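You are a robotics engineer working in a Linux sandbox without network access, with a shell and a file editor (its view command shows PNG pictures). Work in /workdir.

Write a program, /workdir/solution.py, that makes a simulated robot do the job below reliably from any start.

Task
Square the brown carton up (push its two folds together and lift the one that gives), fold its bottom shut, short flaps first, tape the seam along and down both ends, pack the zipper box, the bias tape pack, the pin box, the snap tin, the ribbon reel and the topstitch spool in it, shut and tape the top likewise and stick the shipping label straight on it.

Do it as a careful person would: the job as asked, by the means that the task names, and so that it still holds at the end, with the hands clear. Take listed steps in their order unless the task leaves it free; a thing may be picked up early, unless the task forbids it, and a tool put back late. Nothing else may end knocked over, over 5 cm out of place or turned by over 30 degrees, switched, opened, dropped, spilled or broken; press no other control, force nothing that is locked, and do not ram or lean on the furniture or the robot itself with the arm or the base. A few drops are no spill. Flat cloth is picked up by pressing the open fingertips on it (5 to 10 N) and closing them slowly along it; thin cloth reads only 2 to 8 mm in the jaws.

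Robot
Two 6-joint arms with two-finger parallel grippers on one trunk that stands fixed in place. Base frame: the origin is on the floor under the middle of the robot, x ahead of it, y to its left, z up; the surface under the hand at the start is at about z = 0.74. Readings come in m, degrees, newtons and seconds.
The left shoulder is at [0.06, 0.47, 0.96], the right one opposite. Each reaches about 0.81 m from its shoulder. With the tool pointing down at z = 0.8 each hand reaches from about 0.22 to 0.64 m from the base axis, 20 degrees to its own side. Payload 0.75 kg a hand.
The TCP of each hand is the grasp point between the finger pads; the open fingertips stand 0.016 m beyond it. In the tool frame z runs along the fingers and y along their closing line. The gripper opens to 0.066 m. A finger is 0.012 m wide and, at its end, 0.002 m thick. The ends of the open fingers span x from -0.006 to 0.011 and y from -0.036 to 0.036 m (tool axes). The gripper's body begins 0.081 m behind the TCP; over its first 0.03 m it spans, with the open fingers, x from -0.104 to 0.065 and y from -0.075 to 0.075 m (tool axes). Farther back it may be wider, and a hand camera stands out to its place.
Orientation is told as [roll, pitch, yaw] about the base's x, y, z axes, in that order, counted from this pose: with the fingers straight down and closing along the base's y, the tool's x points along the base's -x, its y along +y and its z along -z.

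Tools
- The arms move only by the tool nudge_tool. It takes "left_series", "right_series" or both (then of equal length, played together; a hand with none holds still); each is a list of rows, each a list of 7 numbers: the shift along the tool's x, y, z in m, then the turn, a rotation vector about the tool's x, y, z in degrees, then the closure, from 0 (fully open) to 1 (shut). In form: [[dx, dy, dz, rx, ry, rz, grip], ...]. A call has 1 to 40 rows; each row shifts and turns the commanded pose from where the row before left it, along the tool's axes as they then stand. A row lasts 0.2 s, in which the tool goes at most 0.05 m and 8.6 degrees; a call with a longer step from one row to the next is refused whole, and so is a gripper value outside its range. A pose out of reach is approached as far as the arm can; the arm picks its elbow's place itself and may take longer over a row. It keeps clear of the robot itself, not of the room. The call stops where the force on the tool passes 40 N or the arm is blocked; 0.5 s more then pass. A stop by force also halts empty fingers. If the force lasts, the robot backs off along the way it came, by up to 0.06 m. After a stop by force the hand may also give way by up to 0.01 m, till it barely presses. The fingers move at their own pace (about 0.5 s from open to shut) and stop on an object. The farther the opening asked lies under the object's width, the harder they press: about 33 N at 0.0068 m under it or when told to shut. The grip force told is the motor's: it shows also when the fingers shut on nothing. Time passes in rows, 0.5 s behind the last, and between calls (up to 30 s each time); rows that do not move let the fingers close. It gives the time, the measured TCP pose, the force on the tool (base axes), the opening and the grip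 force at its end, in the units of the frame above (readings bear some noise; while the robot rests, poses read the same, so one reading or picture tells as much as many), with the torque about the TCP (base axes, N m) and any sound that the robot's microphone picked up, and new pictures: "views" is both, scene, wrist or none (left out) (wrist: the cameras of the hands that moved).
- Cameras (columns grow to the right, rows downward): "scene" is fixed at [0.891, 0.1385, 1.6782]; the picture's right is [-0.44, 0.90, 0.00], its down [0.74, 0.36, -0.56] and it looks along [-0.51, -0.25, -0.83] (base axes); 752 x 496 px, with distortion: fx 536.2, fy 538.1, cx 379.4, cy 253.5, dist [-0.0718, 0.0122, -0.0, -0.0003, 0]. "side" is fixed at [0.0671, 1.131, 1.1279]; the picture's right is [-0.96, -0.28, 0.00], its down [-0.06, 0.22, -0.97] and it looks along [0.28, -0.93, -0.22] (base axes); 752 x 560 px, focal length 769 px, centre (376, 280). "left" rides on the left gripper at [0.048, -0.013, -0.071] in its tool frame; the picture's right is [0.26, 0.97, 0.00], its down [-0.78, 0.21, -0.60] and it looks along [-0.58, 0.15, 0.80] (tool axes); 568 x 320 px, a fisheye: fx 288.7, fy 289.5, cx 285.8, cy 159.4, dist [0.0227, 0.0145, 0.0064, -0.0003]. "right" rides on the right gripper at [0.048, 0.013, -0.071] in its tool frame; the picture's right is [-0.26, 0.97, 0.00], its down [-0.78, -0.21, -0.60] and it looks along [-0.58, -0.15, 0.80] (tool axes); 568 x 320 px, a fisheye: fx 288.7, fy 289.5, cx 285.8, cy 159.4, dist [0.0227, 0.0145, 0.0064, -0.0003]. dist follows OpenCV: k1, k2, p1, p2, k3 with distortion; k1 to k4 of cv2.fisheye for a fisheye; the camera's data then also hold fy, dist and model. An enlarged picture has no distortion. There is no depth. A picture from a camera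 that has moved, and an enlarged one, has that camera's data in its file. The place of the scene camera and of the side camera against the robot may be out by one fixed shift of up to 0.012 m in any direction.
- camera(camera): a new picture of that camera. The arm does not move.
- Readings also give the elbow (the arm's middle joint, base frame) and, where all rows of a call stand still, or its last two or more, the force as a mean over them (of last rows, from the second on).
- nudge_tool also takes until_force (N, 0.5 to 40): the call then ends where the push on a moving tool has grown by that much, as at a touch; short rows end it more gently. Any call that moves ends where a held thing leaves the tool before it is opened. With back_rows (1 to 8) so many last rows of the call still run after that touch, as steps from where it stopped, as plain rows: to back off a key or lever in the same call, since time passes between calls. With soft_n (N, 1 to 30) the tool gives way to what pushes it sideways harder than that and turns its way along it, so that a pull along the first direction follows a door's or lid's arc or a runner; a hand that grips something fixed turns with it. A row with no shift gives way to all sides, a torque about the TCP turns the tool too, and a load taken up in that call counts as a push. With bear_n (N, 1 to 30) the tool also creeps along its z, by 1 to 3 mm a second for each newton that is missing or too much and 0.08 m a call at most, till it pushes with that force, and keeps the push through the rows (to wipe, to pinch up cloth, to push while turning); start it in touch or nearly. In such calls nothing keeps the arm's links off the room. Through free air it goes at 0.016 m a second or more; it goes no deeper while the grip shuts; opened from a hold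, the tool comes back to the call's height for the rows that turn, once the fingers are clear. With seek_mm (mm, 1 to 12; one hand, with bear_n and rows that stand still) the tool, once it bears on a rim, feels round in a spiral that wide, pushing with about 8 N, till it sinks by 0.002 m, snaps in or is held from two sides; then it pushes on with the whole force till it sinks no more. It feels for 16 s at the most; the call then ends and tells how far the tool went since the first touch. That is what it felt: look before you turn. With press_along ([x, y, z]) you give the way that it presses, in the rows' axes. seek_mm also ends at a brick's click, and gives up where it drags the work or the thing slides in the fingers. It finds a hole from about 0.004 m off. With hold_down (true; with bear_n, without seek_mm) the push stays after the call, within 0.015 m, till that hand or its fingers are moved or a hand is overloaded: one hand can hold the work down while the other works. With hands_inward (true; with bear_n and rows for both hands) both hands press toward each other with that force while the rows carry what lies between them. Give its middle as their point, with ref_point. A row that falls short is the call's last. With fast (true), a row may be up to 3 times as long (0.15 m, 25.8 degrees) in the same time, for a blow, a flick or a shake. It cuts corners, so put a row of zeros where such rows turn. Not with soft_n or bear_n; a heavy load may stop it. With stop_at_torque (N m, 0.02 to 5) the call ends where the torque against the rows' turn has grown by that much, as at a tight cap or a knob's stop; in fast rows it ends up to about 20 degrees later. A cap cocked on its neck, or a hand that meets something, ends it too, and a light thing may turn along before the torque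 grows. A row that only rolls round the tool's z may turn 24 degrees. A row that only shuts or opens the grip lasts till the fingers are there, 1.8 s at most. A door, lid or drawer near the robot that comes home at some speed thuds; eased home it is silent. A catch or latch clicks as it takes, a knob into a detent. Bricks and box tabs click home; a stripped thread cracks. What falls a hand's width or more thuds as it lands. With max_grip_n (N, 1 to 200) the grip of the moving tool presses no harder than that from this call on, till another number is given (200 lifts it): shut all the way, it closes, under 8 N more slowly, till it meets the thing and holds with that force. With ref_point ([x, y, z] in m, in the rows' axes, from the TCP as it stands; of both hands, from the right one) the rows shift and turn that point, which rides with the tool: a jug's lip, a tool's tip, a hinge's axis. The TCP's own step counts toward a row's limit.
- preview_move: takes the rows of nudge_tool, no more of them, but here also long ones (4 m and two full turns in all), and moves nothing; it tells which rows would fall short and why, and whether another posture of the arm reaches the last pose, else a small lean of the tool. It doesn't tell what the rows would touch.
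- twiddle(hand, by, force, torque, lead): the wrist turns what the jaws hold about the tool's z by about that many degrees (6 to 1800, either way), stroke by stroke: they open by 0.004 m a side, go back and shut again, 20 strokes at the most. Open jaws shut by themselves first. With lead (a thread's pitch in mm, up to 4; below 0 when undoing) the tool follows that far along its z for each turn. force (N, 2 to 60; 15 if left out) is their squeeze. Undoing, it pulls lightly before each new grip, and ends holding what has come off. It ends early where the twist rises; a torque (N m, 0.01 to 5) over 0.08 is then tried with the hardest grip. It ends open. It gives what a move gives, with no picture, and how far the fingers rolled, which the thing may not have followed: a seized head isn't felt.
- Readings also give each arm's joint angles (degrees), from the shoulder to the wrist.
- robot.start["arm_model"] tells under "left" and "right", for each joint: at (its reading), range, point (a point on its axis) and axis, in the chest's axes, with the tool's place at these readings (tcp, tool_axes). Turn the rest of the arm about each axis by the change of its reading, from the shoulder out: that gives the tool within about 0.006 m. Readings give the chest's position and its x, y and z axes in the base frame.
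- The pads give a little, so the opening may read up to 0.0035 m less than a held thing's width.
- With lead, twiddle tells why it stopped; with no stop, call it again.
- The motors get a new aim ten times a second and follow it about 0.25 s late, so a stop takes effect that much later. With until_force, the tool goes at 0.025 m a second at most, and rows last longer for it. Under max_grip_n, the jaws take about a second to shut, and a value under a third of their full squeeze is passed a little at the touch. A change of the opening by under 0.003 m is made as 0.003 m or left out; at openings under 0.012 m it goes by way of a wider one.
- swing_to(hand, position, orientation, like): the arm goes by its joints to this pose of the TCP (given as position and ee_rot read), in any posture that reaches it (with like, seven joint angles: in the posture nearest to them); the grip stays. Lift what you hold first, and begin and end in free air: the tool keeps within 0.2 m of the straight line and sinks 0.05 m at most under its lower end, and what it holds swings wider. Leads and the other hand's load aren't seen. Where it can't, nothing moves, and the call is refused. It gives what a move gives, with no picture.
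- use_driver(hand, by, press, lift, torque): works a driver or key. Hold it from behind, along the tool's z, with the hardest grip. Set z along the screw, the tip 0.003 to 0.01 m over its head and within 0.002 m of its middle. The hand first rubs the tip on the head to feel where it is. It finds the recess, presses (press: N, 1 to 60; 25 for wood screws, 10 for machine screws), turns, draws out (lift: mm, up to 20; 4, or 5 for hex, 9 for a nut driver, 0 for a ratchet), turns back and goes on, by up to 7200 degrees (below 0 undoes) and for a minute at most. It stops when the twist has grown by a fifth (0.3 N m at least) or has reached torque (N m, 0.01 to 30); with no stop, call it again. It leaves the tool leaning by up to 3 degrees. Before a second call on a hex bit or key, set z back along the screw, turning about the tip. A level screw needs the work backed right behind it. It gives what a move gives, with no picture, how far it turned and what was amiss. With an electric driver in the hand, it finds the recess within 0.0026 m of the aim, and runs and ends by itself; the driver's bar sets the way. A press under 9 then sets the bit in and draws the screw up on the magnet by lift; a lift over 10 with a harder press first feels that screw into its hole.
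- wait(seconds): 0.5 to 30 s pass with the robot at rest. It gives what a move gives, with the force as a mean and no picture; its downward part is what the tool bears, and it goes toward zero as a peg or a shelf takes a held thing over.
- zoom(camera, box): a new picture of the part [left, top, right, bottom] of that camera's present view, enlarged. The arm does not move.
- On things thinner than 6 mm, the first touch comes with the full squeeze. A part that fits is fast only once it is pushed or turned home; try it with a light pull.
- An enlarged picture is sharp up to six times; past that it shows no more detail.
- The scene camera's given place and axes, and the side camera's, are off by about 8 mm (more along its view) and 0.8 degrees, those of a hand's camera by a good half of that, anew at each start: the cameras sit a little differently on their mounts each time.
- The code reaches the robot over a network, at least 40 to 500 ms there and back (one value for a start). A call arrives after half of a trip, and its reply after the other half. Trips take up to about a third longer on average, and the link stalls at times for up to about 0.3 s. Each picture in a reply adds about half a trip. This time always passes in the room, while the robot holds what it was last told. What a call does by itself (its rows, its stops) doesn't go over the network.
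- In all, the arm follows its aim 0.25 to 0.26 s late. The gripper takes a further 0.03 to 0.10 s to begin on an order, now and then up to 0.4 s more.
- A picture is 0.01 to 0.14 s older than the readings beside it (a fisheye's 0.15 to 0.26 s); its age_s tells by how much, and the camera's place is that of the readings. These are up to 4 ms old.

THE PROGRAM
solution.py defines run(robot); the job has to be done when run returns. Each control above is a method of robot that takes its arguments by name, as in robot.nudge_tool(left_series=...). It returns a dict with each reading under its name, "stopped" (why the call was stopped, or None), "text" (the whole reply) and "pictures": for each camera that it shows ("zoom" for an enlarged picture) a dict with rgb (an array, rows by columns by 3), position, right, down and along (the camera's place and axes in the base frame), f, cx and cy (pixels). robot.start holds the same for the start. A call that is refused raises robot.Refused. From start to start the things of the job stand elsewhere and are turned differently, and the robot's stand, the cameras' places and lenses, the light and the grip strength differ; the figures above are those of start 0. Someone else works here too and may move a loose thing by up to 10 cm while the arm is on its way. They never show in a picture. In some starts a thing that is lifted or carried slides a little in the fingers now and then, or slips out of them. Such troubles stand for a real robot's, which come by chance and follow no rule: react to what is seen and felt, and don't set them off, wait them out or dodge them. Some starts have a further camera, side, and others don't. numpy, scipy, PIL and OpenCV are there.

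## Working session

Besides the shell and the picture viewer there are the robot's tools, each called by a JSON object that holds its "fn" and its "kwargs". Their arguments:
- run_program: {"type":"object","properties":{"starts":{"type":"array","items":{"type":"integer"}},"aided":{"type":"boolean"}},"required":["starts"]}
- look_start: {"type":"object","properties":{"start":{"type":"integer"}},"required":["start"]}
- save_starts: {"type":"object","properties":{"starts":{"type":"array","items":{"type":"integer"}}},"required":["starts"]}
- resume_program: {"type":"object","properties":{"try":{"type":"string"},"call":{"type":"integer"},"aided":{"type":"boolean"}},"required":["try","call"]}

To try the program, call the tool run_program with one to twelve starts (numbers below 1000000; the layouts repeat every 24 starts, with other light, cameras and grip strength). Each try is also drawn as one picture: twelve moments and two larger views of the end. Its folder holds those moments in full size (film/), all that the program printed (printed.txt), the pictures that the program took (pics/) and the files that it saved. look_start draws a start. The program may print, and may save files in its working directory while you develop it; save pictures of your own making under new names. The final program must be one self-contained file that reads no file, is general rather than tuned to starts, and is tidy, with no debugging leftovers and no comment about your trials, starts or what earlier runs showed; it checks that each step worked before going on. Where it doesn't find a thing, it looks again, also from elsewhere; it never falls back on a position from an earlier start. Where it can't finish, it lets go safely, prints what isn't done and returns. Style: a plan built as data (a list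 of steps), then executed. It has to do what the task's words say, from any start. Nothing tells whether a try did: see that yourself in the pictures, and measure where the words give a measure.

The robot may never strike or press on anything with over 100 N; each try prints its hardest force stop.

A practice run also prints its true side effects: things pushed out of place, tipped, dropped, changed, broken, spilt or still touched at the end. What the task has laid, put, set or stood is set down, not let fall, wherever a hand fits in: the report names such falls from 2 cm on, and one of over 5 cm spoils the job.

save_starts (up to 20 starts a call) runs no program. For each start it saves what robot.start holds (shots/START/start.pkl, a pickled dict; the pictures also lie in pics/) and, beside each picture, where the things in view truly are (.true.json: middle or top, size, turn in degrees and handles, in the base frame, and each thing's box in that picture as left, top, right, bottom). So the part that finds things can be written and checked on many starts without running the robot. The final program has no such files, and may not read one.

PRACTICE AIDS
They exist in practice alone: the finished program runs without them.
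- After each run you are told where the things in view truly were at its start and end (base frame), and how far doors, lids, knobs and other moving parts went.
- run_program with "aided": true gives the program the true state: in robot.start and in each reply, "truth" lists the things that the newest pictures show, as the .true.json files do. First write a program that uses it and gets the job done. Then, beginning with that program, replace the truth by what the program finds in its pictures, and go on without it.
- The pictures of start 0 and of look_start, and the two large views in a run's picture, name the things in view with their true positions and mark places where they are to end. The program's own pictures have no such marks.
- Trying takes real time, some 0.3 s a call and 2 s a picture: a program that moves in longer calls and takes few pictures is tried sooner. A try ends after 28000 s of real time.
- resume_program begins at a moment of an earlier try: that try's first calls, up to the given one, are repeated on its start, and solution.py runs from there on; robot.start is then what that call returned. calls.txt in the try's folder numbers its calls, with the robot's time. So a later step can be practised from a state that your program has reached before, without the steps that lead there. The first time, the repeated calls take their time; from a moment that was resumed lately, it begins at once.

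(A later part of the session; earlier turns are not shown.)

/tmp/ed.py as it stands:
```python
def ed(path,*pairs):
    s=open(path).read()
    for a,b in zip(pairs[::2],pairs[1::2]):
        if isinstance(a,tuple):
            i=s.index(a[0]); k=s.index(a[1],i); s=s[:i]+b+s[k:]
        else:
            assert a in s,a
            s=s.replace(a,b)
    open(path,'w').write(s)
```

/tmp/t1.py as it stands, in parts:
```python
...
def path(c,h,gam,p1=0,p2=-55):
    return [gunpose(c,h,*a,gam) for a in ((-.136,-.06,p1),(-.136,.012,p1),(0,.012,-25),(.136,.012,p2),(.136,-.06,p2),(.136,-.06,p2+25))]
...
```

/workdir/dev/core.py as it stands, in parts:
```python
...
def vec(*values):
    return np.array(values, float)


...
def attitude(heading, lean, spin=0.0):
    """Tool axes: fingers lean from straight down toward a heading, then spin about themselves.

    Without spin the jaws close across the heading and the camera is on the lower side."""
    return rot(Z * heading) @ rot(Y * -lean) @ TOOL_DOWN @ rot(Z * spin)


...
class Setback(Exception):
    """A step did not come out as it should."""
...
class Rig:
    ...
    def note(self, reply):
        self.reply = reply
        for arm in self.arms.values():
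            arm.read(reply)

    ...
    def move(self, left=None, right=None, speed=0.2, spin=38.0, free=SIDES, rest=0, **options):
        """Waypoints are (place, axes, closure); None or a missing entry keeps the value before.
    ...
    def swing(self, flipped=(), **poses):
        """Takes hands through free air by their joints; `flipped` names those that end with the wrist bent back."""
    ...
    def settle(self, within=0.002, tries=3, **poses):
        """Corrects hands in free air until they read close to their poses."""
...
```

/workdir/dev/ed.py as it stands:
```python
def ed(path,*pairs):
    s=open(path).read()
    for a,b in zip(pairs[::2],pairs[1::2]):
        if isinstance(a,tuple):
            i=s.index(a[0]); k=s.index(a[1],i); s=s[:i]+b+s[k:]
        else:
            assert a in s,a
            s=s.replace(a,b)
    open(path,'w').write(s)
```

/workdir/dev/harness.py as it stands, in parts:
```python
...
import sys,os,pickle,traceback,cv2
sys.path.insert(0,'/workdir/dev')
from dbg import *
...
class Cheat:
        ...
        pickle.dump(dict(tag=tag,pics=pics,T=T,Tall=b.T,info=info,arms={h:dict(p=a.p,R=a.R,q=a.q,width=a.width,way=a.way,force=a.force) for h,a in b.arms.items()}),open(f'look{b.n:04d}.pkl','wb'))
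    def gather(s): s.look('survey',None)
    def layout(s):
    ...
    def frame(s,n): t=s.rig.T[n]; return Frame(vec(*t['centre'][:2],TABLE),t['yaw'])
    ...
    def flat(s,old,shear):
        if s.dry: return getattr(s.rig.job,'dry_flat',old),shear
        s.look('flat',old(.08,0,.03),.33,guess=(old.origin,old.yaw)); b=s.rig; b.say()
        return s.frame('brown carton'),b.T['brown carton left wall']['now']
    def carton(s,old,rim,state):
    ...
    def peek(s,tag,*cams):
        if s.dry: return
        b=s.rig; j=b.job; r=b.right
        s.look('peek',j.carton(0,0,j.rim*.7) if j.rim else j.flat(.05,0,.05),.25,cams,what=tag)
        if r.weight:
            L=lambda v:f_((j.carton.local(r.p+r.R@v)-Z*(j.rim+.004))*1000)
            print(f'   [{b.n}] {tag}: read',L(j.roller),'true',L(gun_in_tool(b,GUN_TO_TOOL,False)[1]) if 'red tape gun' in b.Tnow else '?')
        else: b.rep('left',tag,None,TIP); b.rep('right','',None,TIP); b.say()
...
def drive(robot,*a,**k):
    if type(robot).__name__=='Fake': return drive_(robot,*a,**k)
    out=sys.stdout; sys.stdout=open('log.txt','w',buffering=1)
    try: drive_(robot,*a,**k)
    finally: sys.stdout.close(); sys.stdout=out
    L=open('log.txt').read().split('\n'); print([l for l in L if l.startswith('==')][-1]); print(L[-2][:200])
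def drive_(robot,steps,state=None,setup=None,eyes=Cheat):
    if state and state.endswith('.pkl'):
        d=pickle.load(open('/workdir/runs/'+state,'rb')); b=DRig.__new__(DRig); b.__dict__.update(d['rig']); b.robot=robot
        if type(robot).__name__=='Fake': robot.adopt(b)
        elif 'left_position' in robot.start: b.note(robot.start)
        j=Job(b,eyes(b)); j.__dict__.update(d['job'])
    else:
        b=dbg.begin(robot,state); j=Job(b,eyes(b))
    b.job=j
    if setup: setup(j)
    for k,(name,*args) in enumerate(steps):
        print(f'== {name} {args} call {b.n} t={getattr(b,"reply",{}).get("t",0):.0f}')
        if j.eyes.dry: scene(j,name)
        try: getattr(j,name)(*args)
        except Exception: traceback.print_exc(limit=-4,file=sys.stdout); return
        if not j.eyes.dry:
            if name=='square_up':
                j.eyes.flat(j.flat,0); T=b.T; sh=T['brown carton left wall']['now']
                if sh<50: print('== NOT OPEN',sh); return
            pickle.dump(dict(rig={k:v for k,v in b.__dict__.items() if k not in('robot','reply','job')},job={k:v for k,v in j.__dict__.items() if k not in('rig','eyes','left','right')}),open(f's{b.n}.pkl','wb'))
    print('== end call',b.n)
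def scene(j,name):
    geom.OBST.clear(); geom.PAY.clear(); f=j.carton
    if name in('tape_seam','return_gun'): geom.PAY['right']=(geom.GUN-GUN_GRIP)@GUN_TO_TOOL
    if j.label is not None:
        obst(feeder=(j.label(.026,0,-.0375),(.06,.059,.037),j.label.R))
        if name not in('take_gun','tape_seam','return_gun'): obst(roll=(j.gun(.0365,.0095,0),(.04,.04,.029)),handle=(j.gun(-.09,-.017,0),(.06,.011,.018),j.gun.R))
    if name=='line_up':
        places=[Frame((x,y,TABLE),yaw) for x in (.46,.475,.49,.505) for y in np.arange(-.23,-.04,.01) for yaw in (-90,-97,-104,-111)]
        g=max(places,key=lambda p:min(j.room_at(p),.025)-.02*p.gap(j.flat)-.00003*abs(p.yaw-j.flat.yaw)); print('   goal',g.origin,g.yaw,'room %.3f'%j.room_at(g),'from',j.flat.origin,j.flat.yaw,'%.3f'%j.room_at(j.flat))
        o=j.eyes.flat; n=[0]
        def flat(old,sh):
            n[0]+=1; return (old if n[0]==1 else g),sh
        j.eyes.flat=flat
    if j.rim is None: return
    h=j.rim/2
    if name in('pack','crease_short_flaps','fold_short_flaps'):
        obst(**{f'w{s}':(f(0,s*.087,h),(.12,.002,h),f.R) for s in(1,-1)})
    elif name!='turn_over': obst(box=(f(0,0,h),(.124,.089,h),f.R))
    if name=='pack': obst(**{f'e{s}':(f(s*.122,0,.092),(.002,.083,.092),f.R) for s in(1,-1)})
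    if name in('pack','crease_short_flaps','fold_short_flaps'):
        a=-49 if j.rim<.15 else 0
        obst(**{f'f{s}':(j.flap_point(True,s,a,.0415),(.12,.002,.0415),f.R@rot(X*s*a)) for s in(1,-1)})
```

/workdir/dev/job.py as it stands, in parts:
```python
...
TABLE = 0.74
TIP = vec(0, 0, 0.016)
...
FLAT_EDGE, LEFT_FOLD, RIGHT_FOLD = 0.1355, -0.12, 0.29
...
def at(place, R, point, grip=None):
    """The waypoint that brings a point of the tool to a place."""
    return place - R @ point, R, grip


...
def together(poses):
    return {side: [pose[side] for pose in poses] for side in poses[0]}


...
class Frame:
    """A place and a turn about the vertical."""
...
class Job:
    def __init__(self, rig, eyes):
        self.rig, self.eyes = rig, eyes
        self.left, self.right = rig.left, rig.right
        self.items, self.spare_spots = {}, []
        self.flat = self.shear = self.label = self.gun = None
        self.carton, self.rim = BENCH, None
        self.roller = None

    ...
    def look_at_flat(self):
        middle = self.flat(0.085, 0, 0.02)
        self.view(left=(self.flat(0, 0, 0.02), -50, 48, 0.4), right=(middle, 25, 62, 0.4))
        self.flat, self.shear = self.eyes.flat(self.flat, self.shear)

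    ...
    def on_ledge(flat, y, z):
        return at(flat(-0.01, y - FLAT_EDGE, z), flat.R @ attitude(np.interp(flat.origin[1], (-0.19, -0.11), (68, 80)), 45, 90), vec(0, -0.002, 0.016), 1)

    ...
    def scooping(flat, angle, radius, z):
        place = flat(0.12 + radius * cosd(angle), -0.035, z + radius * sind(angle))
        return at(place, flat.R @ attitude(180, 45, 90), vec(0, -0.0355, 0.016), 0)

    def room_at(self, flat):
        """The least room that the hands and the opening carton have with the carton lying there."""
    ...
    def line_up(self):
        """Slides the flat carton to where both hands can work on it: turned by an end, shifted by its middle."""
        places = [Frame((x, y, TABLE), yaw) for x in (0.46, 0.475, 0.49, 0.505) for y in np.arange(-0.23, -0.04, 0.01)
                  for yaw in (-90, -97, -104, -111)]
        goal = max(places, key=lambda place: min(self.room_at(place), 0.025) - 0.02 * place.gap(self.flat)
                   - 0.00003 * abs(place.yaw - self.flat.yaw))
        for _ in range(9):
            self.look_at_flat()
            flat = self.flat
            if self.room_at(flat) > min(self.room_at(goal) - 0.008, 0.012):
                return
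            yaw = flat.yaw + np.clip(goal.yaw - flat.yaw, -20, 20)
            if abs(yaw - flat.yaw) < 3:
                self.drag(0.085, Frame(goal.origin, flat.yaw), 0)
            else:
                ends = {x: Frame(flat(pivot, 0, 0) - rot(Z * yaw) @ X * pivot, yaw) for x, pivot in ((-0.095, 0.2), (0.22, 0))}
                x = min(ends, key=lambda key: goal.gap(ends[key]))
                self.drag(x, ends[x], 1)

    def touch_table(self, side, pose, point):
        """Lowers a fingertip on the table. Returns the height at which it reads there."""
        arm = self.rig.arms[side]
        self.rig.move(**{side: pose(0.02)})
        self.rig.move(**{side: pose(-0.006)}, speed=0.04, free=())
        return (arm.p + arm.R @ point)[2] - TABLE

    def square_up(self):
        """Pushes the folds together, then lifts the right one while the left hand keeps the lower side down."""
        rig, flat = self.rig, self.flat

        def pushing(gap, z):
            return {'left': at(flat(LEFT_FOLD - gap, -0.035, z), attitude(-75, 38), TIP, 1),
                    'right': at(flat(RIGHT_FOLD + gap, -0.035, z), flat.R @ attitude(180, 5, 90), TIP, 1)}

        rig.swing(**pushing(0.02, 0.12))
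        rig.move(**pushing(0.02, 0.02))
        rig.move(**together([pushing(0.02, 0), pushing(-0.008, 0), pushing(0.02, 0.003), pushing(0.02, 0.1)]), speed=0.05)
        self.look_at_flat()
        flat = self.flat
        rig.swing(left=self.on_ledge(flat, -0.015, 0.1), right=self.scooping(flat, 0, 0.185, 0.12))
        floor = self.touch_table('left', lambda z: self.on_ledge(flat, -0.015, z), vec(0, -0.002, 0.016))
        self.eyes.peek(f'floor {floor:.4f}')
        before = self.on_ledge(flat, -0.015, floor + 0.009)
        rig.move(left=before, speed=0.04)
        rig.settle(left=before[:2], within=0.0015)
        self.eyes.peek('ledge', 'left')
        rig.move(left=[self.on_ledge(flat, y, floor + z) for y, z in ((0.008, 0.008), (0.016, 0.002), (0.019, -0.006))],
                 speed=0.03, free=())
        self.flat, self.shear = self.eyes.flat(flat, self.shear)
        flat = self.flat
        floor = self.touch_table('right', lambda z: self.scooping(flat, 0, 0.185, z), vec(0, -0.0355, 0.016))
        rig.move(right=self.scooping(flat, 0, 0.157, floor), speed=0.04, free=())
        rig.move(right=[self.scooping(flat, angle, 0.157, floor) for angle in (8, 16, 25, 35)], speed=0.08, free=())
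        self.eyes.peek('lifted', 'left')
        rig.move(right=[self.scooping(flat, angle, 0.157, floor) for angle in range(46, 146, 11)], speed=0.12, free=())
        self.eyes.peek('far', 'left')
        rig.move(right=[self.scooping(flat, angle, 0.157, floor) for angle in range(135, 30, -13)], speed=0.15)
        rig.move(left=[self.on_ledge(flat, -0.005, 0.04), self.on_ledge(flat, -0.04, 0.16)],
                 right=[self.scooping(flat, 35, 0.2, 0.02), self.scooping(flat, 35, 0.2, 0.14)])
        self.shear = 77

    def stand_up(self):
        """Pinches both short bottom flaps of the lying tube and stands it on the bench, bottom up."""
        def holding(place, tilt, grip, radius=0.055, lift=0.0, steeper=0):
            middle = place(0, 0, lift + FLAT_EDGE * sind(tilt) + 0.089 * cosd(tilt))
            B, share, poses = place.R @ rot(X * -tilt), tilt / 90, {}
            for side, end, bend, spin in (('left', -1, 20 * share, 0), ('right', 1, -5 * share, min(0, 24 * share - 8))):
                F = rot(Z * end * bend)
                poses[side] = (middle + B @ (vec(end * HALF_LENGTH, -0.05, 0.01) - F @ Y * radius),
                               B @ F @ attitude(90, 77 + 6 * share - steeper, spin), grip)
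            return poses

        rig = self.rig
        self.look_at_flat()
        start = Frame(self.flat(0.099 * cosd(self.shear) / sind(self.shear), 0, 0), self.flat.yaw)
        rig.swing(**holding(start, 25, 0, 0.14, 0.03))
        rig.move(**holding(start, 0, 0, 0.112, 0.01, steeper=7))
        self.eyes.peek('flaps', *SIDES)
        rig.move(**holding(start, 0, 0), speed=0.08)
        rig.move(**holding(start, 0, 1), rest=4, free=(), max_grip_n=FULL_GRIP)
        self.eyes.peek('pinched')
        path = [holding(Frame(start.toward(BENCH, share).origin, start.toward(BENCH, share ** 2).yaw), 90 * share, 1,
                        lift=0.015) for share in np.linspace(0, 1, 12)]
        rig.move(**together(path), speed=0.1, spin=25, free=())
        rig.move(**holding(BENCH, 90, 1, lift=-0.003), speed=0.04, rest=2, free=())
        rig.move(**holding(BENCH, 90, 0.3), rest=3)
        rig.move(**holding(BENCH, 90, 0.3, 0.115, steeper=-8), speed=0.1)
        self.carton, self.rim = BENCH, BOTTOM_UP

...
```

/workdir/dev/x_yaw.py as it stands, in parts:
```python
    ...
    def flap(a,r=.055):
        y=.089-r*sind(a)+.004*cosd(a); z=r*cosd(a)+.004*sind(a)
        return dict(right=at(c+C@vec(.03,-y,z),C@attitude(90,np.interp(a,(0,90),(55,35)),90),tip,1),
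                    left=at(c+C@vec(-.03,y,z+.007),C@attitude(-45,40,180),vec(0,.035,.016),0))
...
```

```bash
cd /workdir; for k in 0 4 16 10 23; do echo "#### $k"; sed -n '/== line_up/,/== stand_up/p' runs/070_start$k/log.txt | sed 's/gun([^)]*)//' | cut -c1-130; done
```

```text
#### 0
== line_up [] call 60 t=107
   [64] T carton(405,-165,742 yaw -70.0 tilt 0)  bb=0 fb=0 ft=0 lb=0 lt=0 lw=2
   [71] T carton(481,-146,742 yaw -89.0 tilt 0)  bb=0 bt=0 fb=0 lb=0 lt=0 lw=2
   [78] T carton(486,-146,742 yaw -104.0 tilt 0)  bb=0 bt=0 fb=0 lb=0 lt=0 lw=2
   [85] T carton(496,-181,742 yaw -105.0 tilt 0)  bb=0 bt=0 fb=0 lb=0 lw=2
== square_up [] call 85 t=147
   [92] T carton(495,-182,742 yaw -105.0 tilt 0)  bb=0 bt=0 fb=0 lb=0 lt=0 lw=2
[96]floor 0.0002 l p=354,-140,742 e=1,-6,6 r=-1,0,0 F=-3,6,6 w=0
[96] r p=388,-443,884 e=0,0,0 r=0,0,0 F=0,0,2 w=66
   [96] T carton(495,-182,742 yaw -105.0 tilt 0)   bb=0 bt=0 fb=0 lb=0 lw=2
[101]ledge l p=353,-134,750 e=0,0,0 r=0,0,0 F=1,-6,-3 w=0
[101] r p=388,-443,883 e=-1,0,-1 r=0,0,0 F=-1,1,1 w=66
   [101] T carton(495,-182,742 yaw -105.0 tilt 0)   bb=0 bt=0 fb=0 lb=0 lw=2
   [105] T carton(504,-190,742 yaw -106.0 tilt 0)   bb=0 fb=0 lb=0 lt=0 lw=2 rb=0 rw=2
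[111]lifted l p=400,-152,777 e=14,-9,42 r=-3,-3,0 F=-9,24,30 w=0
[111] r p=413,-415,847 e=4,-19,-9 r=-2,-1,-1 F=2,-20,-10 w=66
   [111] T carton(511,-178,767 yaw -104.0 tilt 12)  bb=0 fb=0 lb=1 lw=2 rb=0 rw=2
   STOP 112 stopped in row 2 (left hand): the force on the tool passed its limit at 47 N (the readings are from after the stop); t
[114]far l p=403,-152,780 e=17,-9,44 r=-3,-3,0 F=0,5,16 w=0
[114] r p=413,-408,852 e=0,0,0 r=0,0,0 F=0,-1,-3 w=66
   [114] T carton(514,-176,768 yaw -103.0 tilt 12)  bb=0 fb=-1 lb=1 lw=2 rb=0 rw=2
   STOP 115 stopped in row 8 (right hand): the arm was blocked (hand on something outside); the commanded pose is now the measured
   [119] T carton(534,-130,742 yaw -97.0 tilt 0)   bb=0 fb=0 lb=0 lw=2 rb=0
== NOT OPEN 2.0
#### 4
== line_up [] call 76 t=133
   [80] T carton(481,-186,742 yaw -95.0 tilt 0)  bb=0 fb=0 lb=0 lw=2 rb=0 rw=2
   [87] T carton(492,-188,742 yaw -111.0 tilt 0)  bb=0 fb=0 lb=0 lw=2 rb=0 rw=2
   [94] T carton(485,-215,742 yaw -110.0 tilt 0)  bb=0 fb=0 lb=0 lw=2 rb=0 rw=2
== square_up [] call 94 t=160
   STOP 97 stopped in row 7 (right hand): the force on the tool passed its limit at 42 N (the readings are from after the stop); t
   [101] T carton(490,-184,742 yaw -108.0 tilt 0)  bb=0 fb=0 lb=0 lw=2 rb=0 rw=2
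[105]floor -0.0027 l p=351,-130,739 e=0,-1,3 r=0,0,0 F=-4,6,5 w=0
[105] r p=367,-440,885 e=0,0,-1 r=0,0,0 F=1,0,3 w=66
   [105] T carton(490,-184,742 yaw -108.0 tilt 0)  bb=0 fb=0 lb=0 lw=2 rb=0 rw=2
[108]ledge l p=351,-129,748 e=0,0,0 r=0,0,0 F=2,-5,-3 w=0
[108] r p=367,-440,884 e=-1,0,-1 r=0,0,0 F=-1,0,1 w=66
   [108] T carton(490,-184,742 yaw -108.0 tilt 0)  bb=0 fb=0 lb=0 lw=2 rb=0 rw=2
   [112] T carton(509,-198,742 yaw -113.0 tilt 0)  bb=0 fb=0 lb=0 lw=2 rb=0 rw=2
   STOP 114 stopped in row 4 (right hand): the force on the tool passed its limit at 41 N (the readings are from after the stop); 
[118]lifted l p=388,-143,743 e=4,-4,10 r=-1,-1,0 F=0,1,3 w=0
[118] r p=391,-390,857 e=2,0,-1 r=-1,-1,0 F=-2,-2,-4 w=66
   [118] T carton(515,-187,743 yaw -113.0 tilt 0)  bb=0 fb=0 lb=0 lw=32 rb=0 rw=32
[121]far l p=388,-143,743 e=5,-4,11 r=-1,-1,0 F=0,1,0 w=0
[121] r p=490,-153,858 e=0,0,1 r=-1,0,0 F=-4,-1,1 w=66
   [121] T carton(542,-110,742 yaw -109.0 tilt 0)  bb=0 fb=0 lb=0 lw=10 rb=0 rw=10
   [126] T carton(543,-112,742 yaw -108.0 tilt 0)  bb=0 fb=0 lb=0 lw=14 rb=0 rw=14
== NOT OPEN 14.8
#### 16
== line_up [] call 48 t=85
   [52] T carton(427,-105,742 yaw -90.0 tilt 0)  bb=0 bt=0 fb=0 lb=0 lt=0 lw=2 rb=0 rw=2
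   [59] T carton(476,-104,742 yaw -104.0 tilt 0)  bb=0 bt=0 fb=0 lb=0 lt=0 lw=2
   [66] T carton(494,-121,742 yaw -104.0 tilt 0)  bb=0 bt=0 fb=0 lb=0 lt=0 lw=2
== square_up [] call 66 t=112
   [73] T carton(496,-117,742 yaw -104.0 tilt 0)  bb=0 bt=0 fb=0 lb=0 lt=0 lw=2
[77]floor 0.0009 l p=354,-73,742 e=1,-1,7 r=0,0,0 F=-7,12,12 w=0
[77] r p=393,-379,882 e=0,-1,-1 r=0,0,-1 F=0,0,2 w=66
   [77] T carton(496,-117,742 yaw -104.0 tilt 0)   bb=0 bt=0 fb=0 lb=0 lw=2
[83]ledge l p=355,-68,748 e=0,0,0 r=0,0,0 F=1,-2,-1 w=0
[83] r p=392,-379,881 e=-1,-1,-2 r=0,0,-1 F=0,0,1 w=66
   [83] T carton(496,-117,742 yaw -104.0 tilt 0)   bb=0 bt=0 fb=0 lb=0 lw=2
   [87] T carton(511,-131,742 yaw -105.0 tilt 0)   bb=0 bt=0 fb=0 lb=0 lw=2 rb=0 rw=2
   STOP 89 stopped in row 4 (right hand): the force on the tool passed its limit at 45 N (the readings are from after the stop); t
[93]lifted l p=387,-89,751 e=0,-9,14 r=-1,-1,-1 F=0,3,2 w=0
[93] r p=422,-341,861 e=3,-3,2 r=0,-1,0 F=-1,-3,-4 w=66
   [93] T carton(515,-122,748 yaw -105.0 tilt 3)  bb=0 fb=0 lb=0 lw=27 rb=0 rw=27
[96]far l p=387,-89,751 e=0,-9,15 r=-1,-1,-1 F=0,0,0 w=0
[96] r p=490,-84,892 e=4,6,33 r=2,-3,0 F=-10,-9,20 w=66
   [96] T carton(528,-13,743 yaw -101.0 tilt 0)  bb=0 bt=0 fb=0 rb=0 rt=0 rw=100
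   [101] T carton(532,0,742 yaw -102.0 tilt 0)  bb=0 fb=0 lb=0 lw=32 rb=0 rw=32
== NOT OPEN 32.6
#### 10
== line_up [] call 86 t=166
   [90] T carton(373,-135,742 yaw -68.0 tilt 0)  bb=0 fb=0 lb=0 lt=0 lw=2 rb=0
   [97] T carton(498,-89,742 yaw -51.0 tilt 0)  bb=0 fb=0 ft=0 lb=0 lt=0 lw=2 rb=0
   [104] T carton(508,-91,742 yaw -71.0 tilt 0)  bb=0 fb=0 lb=0 lt=0 lw=2 rb=0
   [111] T carton(503,-92,742 yaw -89.0 tilt 0)  bb=0 fb=0 lb=0 lw=2 rb=0 rw=2
   [118] T carton(509,-94,742 yaw -108.0 tilt 0)  bb=0 fb=0 lb=0 lw=2 rb=0 rw=2
   [125] T carton(517,-91,742 yaw -112.0 tilt 0)  bb=0 fb=0 lb=0 lw=2 rb=0 rw=2
   [132] T carton(477,-147,742 yaw -112.0 tilt 0)  bb=0 fb=0 lb=0 lw=2 rb=0 rw=2
== square_up [] call 132 t=246
   [139] T carton(482,-140,742 yaw -112.0 tilt 0)  bb=0 fb=0 lb=0 lw=2 rb=0 rw=2
[143]floor 0.0036 l p=350,-79,745 e=2,-4,10 r=-1,-1,0 F=-7,13,13 w=0
[143] r p=344,-386,885 e=-1,-1,-1 r=0,0,0 F=1,0,2 w=66
   [143] T carton(482,-140,742 yaw -112.0 tilt 0)  bb=0 fb=0 lb=0 lw=2 rb=0 rw=2
[148]ledge l p=348,-75,754 e=0,0,0 r=0,0,0 F=0,-3,-2 w=0
[148] r p=343,-386,884 e=-1,-1,-1 r=0,0,0 F=0,0,1 w=66
   [148] T carton(482,-140,742 yaw -112.0 tilt 0)  bb=0 fb=0 lb=0 lw=2 rb=0 rw=2
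   [152] T carton(497,-156,742 yaw -117.0 tilt 0)  bb=0 fb=0 lb=0 lw=2 rb=0 rw=2
   STOP 154 stopped in row 4 (right hand): the force on the tool passed its limit at 49 N (the readings are from after the stop); 
[158]lifted l p=384,-90,749 e=5,-2,10 r=-1,-1,0 F=0,2,6 w=0
[158] r p=364,-339,854 e=0,0,-1 r=-1,0,0 F=-1,-2,-5 w=66
   [158] T carton(501,-151,745 yaw -117.0 tilt 1)  bb=0 fb=0 lb=0 lw=34 rb=0 rw=34
[161]far l p=374,-98,751 e=-5,-10,12 r=-1,-1,-1 F=-3,-3,6 w=0
[161] r p=484,-107,867 e=3,3,12 r=0,-2,0 F=-6,-7,10 w=65
   [161] T carton(525,-90,750 yaw -118.0 tilt 4)  bb=0 fb=1 ft=0 rb=0 rt=0 rw=130
   [166] T carton(520,-99,742 yaw -120.0 tilt 0)  bb=0 fb=0 lb=0 lw=62 rb=1 rw=62
== stand_up [] call 166 t=297
#### 23
== line_up [] call 36 t=59
   [40] T carton(477,-55,742 yaw -90.0 tilt 0)  bb=0 fb=0 lb=0 lw=2 rb=0 rw=2
   [47] T carton(507,-52,742 yaw -96.0 tilt 0)  bb=0 fb=0 lb=0 lw=2 rb=0 rw=2
   [54] T carton(494,-71,742 yaw -96.0 tilt 0)  bb=0 fb=0 lb=0 lw=2 rb=0 rw=2
== square_up [] call 54 t=87
   [61] T carton(493,-70,742 yaw -95.0 tilt 0)  bb=0 fb=0 lb=0 lw=2 rb=0 rw=2
[65]floor -0.0032 l p=346,-48,738 e=0,0,3 r=0,0,0 F=-4,6,6 w=0
[65] r p=432,-346,883 e=0,0,-1 r=0,0,0 F=-1,0,1 w=66
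   [65] T carton(493,-70,742 yaw -95.0 tilt 0)  bb=0 fb=0 lb=0 lw=2 rb=0 rw=2
[71]ledge l p=346,-45,746 e=0,0,0 r=0,0,0 F=0,-1,2 w=0
[71] r p=432,-346,882 e=0,-1,-2 r=0,0,0 F=-1,0,1 w=66
   [71] T carton(493,-70,742 yaw -95.0 tilt 0)  bb=0 fb=0 lb=0 lw=2 rb=0 rw=2
   [75] T carton(511,-79,742 yaw -99.0 tilt 0)  bb=0 fb=0 lb=-1 lw=2 rb=0 rw=2
[81]lifted l p=382,-56,742 e=3,-6,10 r=-1,-1,-1 F=-2,3,8 w=0
[81] r p=442,-295,851 e=1,-1,-4 r=0,0,0 F=1,0,-5 w=66
   [81] T carton(514,-76,742 yaw -98.0 tilt 0)  bb=0 fb=0 lb=-1 lw=34 rb=0 rw=34
[84]far l p=385,-53,738 e=6,-3,6 r=-1,-1,0 F=1,2,7 w=0
[84] r p=494,-40,881 e=12,0,27 r=2,-2,-1 F=-4,-8,17 w=65
   [84] T carton(529,-46,742 yaw -93.0 tilt 0)  bb=0 bt=0 fb=0 rb=1 rt=0 rw=135
   [89] T carton(528,-43,742 yaw -94.0 tilt 0)  bb=0 fb=0 lb=-1 lw=76 rb=1 rw=76
== stand_up [] call 89 t=139
```

```bash
cd /workdir; cat > /tmp/e.py <<'E'
import sys; sys.path.insert(0,'/workdir/dev')
from ed import ed
ed('dev/job.py',
("    def touch_table(","    def stand_up("),
'''    def touch_table(self, side, pose, point):
        """Lowers a fingertip step by step until the table holds it back. Returns the height at which it reads there."""
        arm = self.rig.arms[side]
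        self.rig.move(**{side: pose(0.025)})
        for z in np.arange(0.008, -0.02, -0.003):
            self.rig.move(**{side: pose(z)}, speed=0.03, free=())
            height = (arm.p + arm.R @ point)[2] - TABLE
            self.eyes.note(f'touch {side} {z:.3f} {height:.4f} {arm.force[2]:.0f}')
            if height - z > 0.004:
                break
        return height

    def push_folds(self):
        def pushing(gap, z):
            return {'left': at(self.flat(LEFT_FOLD - gap, -0.035, z), attitude(-75, 38), TIP, 1),
                    'right': at(self.flat(RIGHT_FOLD + gap, -0.035, z + 0.005), self.flat.R @ attitude(180, 5, 90), TIP, 1)}

        self.rig.swing(**pushing(0.02, 0.12))
        self.rig.move(**pushing(0.02, 0.02))
        self.rig.move(**together([pushing(0.02, 0), pushing(-0.008, 0), pushing(0.02, 0.003), pushing(0.02, 0.1)]),
                      speed=0.05)

    def let_go_of_tube(self, flat):
        self.rig.move(left=[self.on_ledge(flat, -0.012, 0.02), self.on_ledge(flat, -0.04, 0.16)],
                      right=[self.scooping(flat, 10, 0.2, 0.01), self.scooping(flat, 35, 0.2, 0.12)])

    def lift_fold(self, height):
        """Lifts the right fold while the left fingertips keep the lower side down by the ledge of its long flap."""
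        rig, flat, tip = self.rig, self.flat, vec(0, -0.002, 0.016)
        rig.swing(left=self.on_ledge(flat, -0.015, 0.1), right=self.scooping(flat, 0, 0.19, 0.12))
        floor = self.touch_table('left', lambda z: self.on_ledge(flat, -0.015, z), tip)
        before = self.on_ledge(flat, -0.015, floor + height)
        rig.move(left=before, speed=0.04)
        rig.settle(left=before[:2], within=0.0012)
        rig.move(left=[self.on_ledge(flat, y, floor + z) for y, z in ((0.008, height), (0.016, 0.002), (0.019, -0.008))],
                 speed=0.03, free=())
        self.eyes.note(f'height {height} landed {(self.left.p + self.left.R @ tip)[2] - TABLE - floor:.4f}')
        self.eyes.peek('landed', 'left')
        rig.move(left=self.on_ledge(flat, 0.019, floor - 0.018), speed=0.03, free=())
        landed = self.left.p[2]
        moved, _ = self.eyes.flat(flat, self.shear)
        floor = self.touch_table('right', lambda z: self.scooping(moved, 0, 0.19, z), vec(0, -0.0355, 0.016))
        rig.move(right=self.scooping(moved, 0, 0.157, floor), speed=0.04, free=())
        rig.move(right=[self.scooping(moved, angle, 0.157, floor) for angle in (7, 14)], speed=0.06, free=())
        self.eyes.peek('lifted')
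        if self.left.p[2] - landed < 0.006:
            rig.move(right=[self.scooping(moved, angle, 0.157, floor) for angle in (25, 38, 25, 10)], speed=0.08, free=())
        else:
            rig.move(right=self.scooping(moved, 3, 0.157, floor), speed=0.06, free=())
        self.let_go_of_tube(moved)

    def bend_past_square(self):
        """Swings the opened tube far over, so that it springs back to nearly square."""
        rig, flat = self.rig, self.flat
        under = max(6, self.shear - 10)
        rig.swing(left=self.on_ledge(flat, -0.025, 0.1), right=self.scooping(flat, under, 0.2, 0.1))
        rig.move(left=self.on_ledge(flat, -0.02, 0.013), right=self.scooping(flat, under, 0.2, 0), speed=0.1)
        rig.move(left=[self.on_ledge(flat, 0.018, z) for z in (0.013, -0.022)], right=self.scooping(flat, under, 0.157, 0),
                 speed=0.04, free=())
        self.eyes.peek('inside', 'left')
        rig.move(right=[self.scooping(flat, angle, 0.157, 0) for angle in np.linspace(under, 142, 13)], speed=0.12, free=())
        self.eyes.peek('far', 'left')
        rig.move(right=[self.scooping(flat, angle, 0.157, 0) for angle in range(135, 30, -13)], speed=0.15)
        rig.move(left=[self.on_ledge(flat, 0.012, 0.02), self.on_ledge(flat, -0.015, 0.04), self.on_ledge(flat, -0.04, 0.16)],
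                 right=[self.scooping(flat, 35, 0.2, 0.02), self.scooping(flat, 35, 0.2, 0.14)])
        self.shear = 77

    def square_up(self):
        self.push_folds()
        for height in (0.007, 0.005, 0.009, 0.007, 0.004, 0.01):
            self.line_up()
            if self.shear > 8:
                break
            self.lift_fold(height)
        for _ in range(3):
            self.bend_past_square()
            self.look_at_flat()
            if self.shear > 66:
                return
        raise Setback('the carton is not squared up')

''',
"            if self.room_at(flat) > min(self.room_at(goal) - 0.008, 0.012):","            if self.room_at(flat) > min(self.room_at(goal) - 0.008, 0.012) or self.shear > 8:",
"""        rig = self.rig
        self.look_at_flat()
        start = Frame(self.flat(0.099""","""        rig = self.rig
        start = Frame(self.flat(0.099""",
"self.flat = self.shear = self.label = self.gun = None","self.flat, self.shear = None, 2.0\n        self.label = self.gun = None")
ed('dev/harness.py',"    def gather(s)","    def note(s,t):\n        if not s.dry: print('     ',t)\n    def gather(s)",
"        if s.dry: return getattr(s.rig.job,'dry_flat',old),shear","        if s.dry: return getattr(s.rig.job,'dry_flat',old),shear",
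"""            if name=='square_up':
                j.eyes.flat(j.flat,0); T=b.T; sh=T['brown carton left wall']['now']
                if sh<50: print('== NOT OPEN',sh); return
""","",
"return s.frame('brown carton'),b.T['brown carton left wall']['now']","return s.frame('brown carton'),b.Tnow.get('brown carton left wall',b.Tnow.get('brown carton right wall'))['now']",
"    if j.rim is None: return\n","""    if name=='square_up':
        o=j.lift_fold
        def lf(h): o(h); j.shear=15
        j.lift_fold=lf
    if j.rim is None: return
""")
E
python3 /tmp/e.py; cat > solution.py <<'E'
import sys
sys.path.insert(0,'/workdir/dev')
from harness import *
def run(robot): drive(robot,[('square_up',),('stand_up',),('look_at_carton','open')],'070_start0/s85.pkl')
E
python3 dev/dry.py 0 | tail
```

```text
   near [342, 317] l.rail/table=1@0/1
   near [342, 317] l.rail/table=-2@0/1
   near [385, 346] l.rail/table=-10@7/8
   short (385, 350) left 4
   near [385, 350] l.rail/table=-19@1/2 l.cube/table=2@1/2
   near [387, 369] l.rail/table=-5@10/11
== stand_up [] call 127 t=76
== look_at_carton ['open'] call 135 t=98
== end call 136
dry ok, t=105
```

{"fn": "resume_program", "kwargs": {"try": "070_start0", "call": 85, "aided": true}}

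```text
start 0: the program ran to its end; ended at 608 s after 321 calls; force stops 0; side effects: none; picture: runs/071_start0/film.png
truly, at the start (base frame, m): brown carton middle [0.405, -0.165, 0.742], turned -70.0 degrees; zipper box middle [0.32, 0.252, 0.754], turned -30.0 degrees; brown carton inside top [0.363, -0.18, 0.828], turned -70.0 degrees; bias tape pack middle [0.349, 0.028, 0.751], turned -89.0 degrees; pin box middle [0.407, 0.156, 0.752], turned -176.0 degrees; snap tin middle [0.445, 0.071, 0.755], turned 22.0 degrees; ribbon reel middle [0.293, 0.12, 0.754], turned 166.0 degrees; topstitch spool middle [0.522, 0.187, 0.768], turned 111.0 degrees; shipping label middle [0.615, 0.09, 0.815], turned -96.0 degrees; brown carton left bottom flap middle [0.309, -0.162, 0.749], turned to 0.0 degrees (shut 90.0, open 0.0); brown carton front bottom flap middle [0.317, -0.197, 0.742], turned to 0.0 degrees (shut 90.0, open 0.0); brown carton left wall middle [0.393, -0.132, 0.749], turned to 2.0 degrees (shut 90.0, open 0.0); brown carton back bottom flap middle [0.374, -0.357, 0.752], turned to 0.0 degrees (shut 90.0, open 0.0); brown carton back wall middle [0.462, -0.325, 0.752], turned to 178.0 degrees (shut 90.0, open 0.0); brown carton left top flap middle [0.478, -0.102, 0.749], turned to 0.0 degrees (shut 90.0, open 0.0); brown carton front top flap middle [0.493, -0.134, 0.742], turned to 0.0 degrees (shut 90.0, open 0.0)
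truly, at the end (base frame, m): brown carton middle [0.526, -0.247, 0.742], turned -132.0 degrees; zipper box middle [0.32, 0.252, 0.754], turned -30.0 degrees; brown carton inside top [0.493, -0.217, 0.829], turned -132.0 degrees; bias tape pack middle [0.363, 0.525, 0.751], turned -3.0 degrees; pin box middle [0.447, 0.529, 0.752], turned 177.0 degrees; snap tin middle [0.362, 0.689, 0.755], turned 68.0 degrees; ribbon reel middle [0.362, 0.607, 0.754], turned -139.0 degrees; topstitch spool middle [0.522, 0.187, 0.768], turned 111.0 degrees; shipping label middle [0.615, 0.09, 0.815], turned -96.0 degrees; brown carton back bottom flap middle [0.343, -0.31, 0.753], turned to 0.3 degrees (shut 90.0, open 0.0); brown carton right bottom flap middle [0.322, -0.339, 0.745], turned to 0.1 degrees (shut 90.0, open 0.0); brown carton back wall middle [0.412, -0.373, 0.753], turned to 177.6 degrees (shut 90.0, open 0.0); brown carton left bottom flap middle [0.483, -0.161, 0.749], turned to 0.3 degrees (shut 90.0, open 0.0); brown carton front bottom flap middle [0.457, -0.184, 0.742], turned to -0.0 degrees (shut 90.0, open 0.0); brown carton back top flap middle [0.482, -0.436, 0.753], turned to -0.8 degrees (shut 90.0, open 0.0); brown carton left wall middle [0.55, -0.221, 0.749], turned to 2.4 degrees (shut 90.0, open 0.0)
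truly, parts that move: brown carton left bottom flap turns from 90 (shut) to 0 (open) degrees: 0 at the start, -2.4 to 0.5 on the way, 0.3 at the end; brown carton front bottom flap turns from 90 (shut) to 0 (open) degrees: 0 at the start, -1.7 to 1.8 on the way, -0 at the end; brown carton left wall turns from 90 (shut) to 0 (open) degrees: 2 at the start, 2 to 16.4 on the way, 2.4 at the end; brown carton back bottom flap turns from 90 (shut) to 0 (open) degrees: 0 at the start, -0.2 to 0.3 on the way, 0.3 at the end; brown carton back wall turns from 90 (shut) to 0 (open) degrees: 178 at the start, 163.1 to 178 on the way, 177.6 at the end; brown carton left top flap turns from 90 (shut) to 0 (open) degrees: 0 at the start, -0.8 to 0 on the way, -0.8 at the end; brown carton front top flap turns from 90 (shut) to 0 (open) degrees: 0 at the start, 0 to 1 on the way, 0.2 at the end; brown carton back top flap turns from 90 (shut) to 0 (open) degrees: 0 at the start, -0.9 to 0 on the way, -0.8 at the end
== square_up [] call 85 t=148
core.Setback: the carton is not squared up
```

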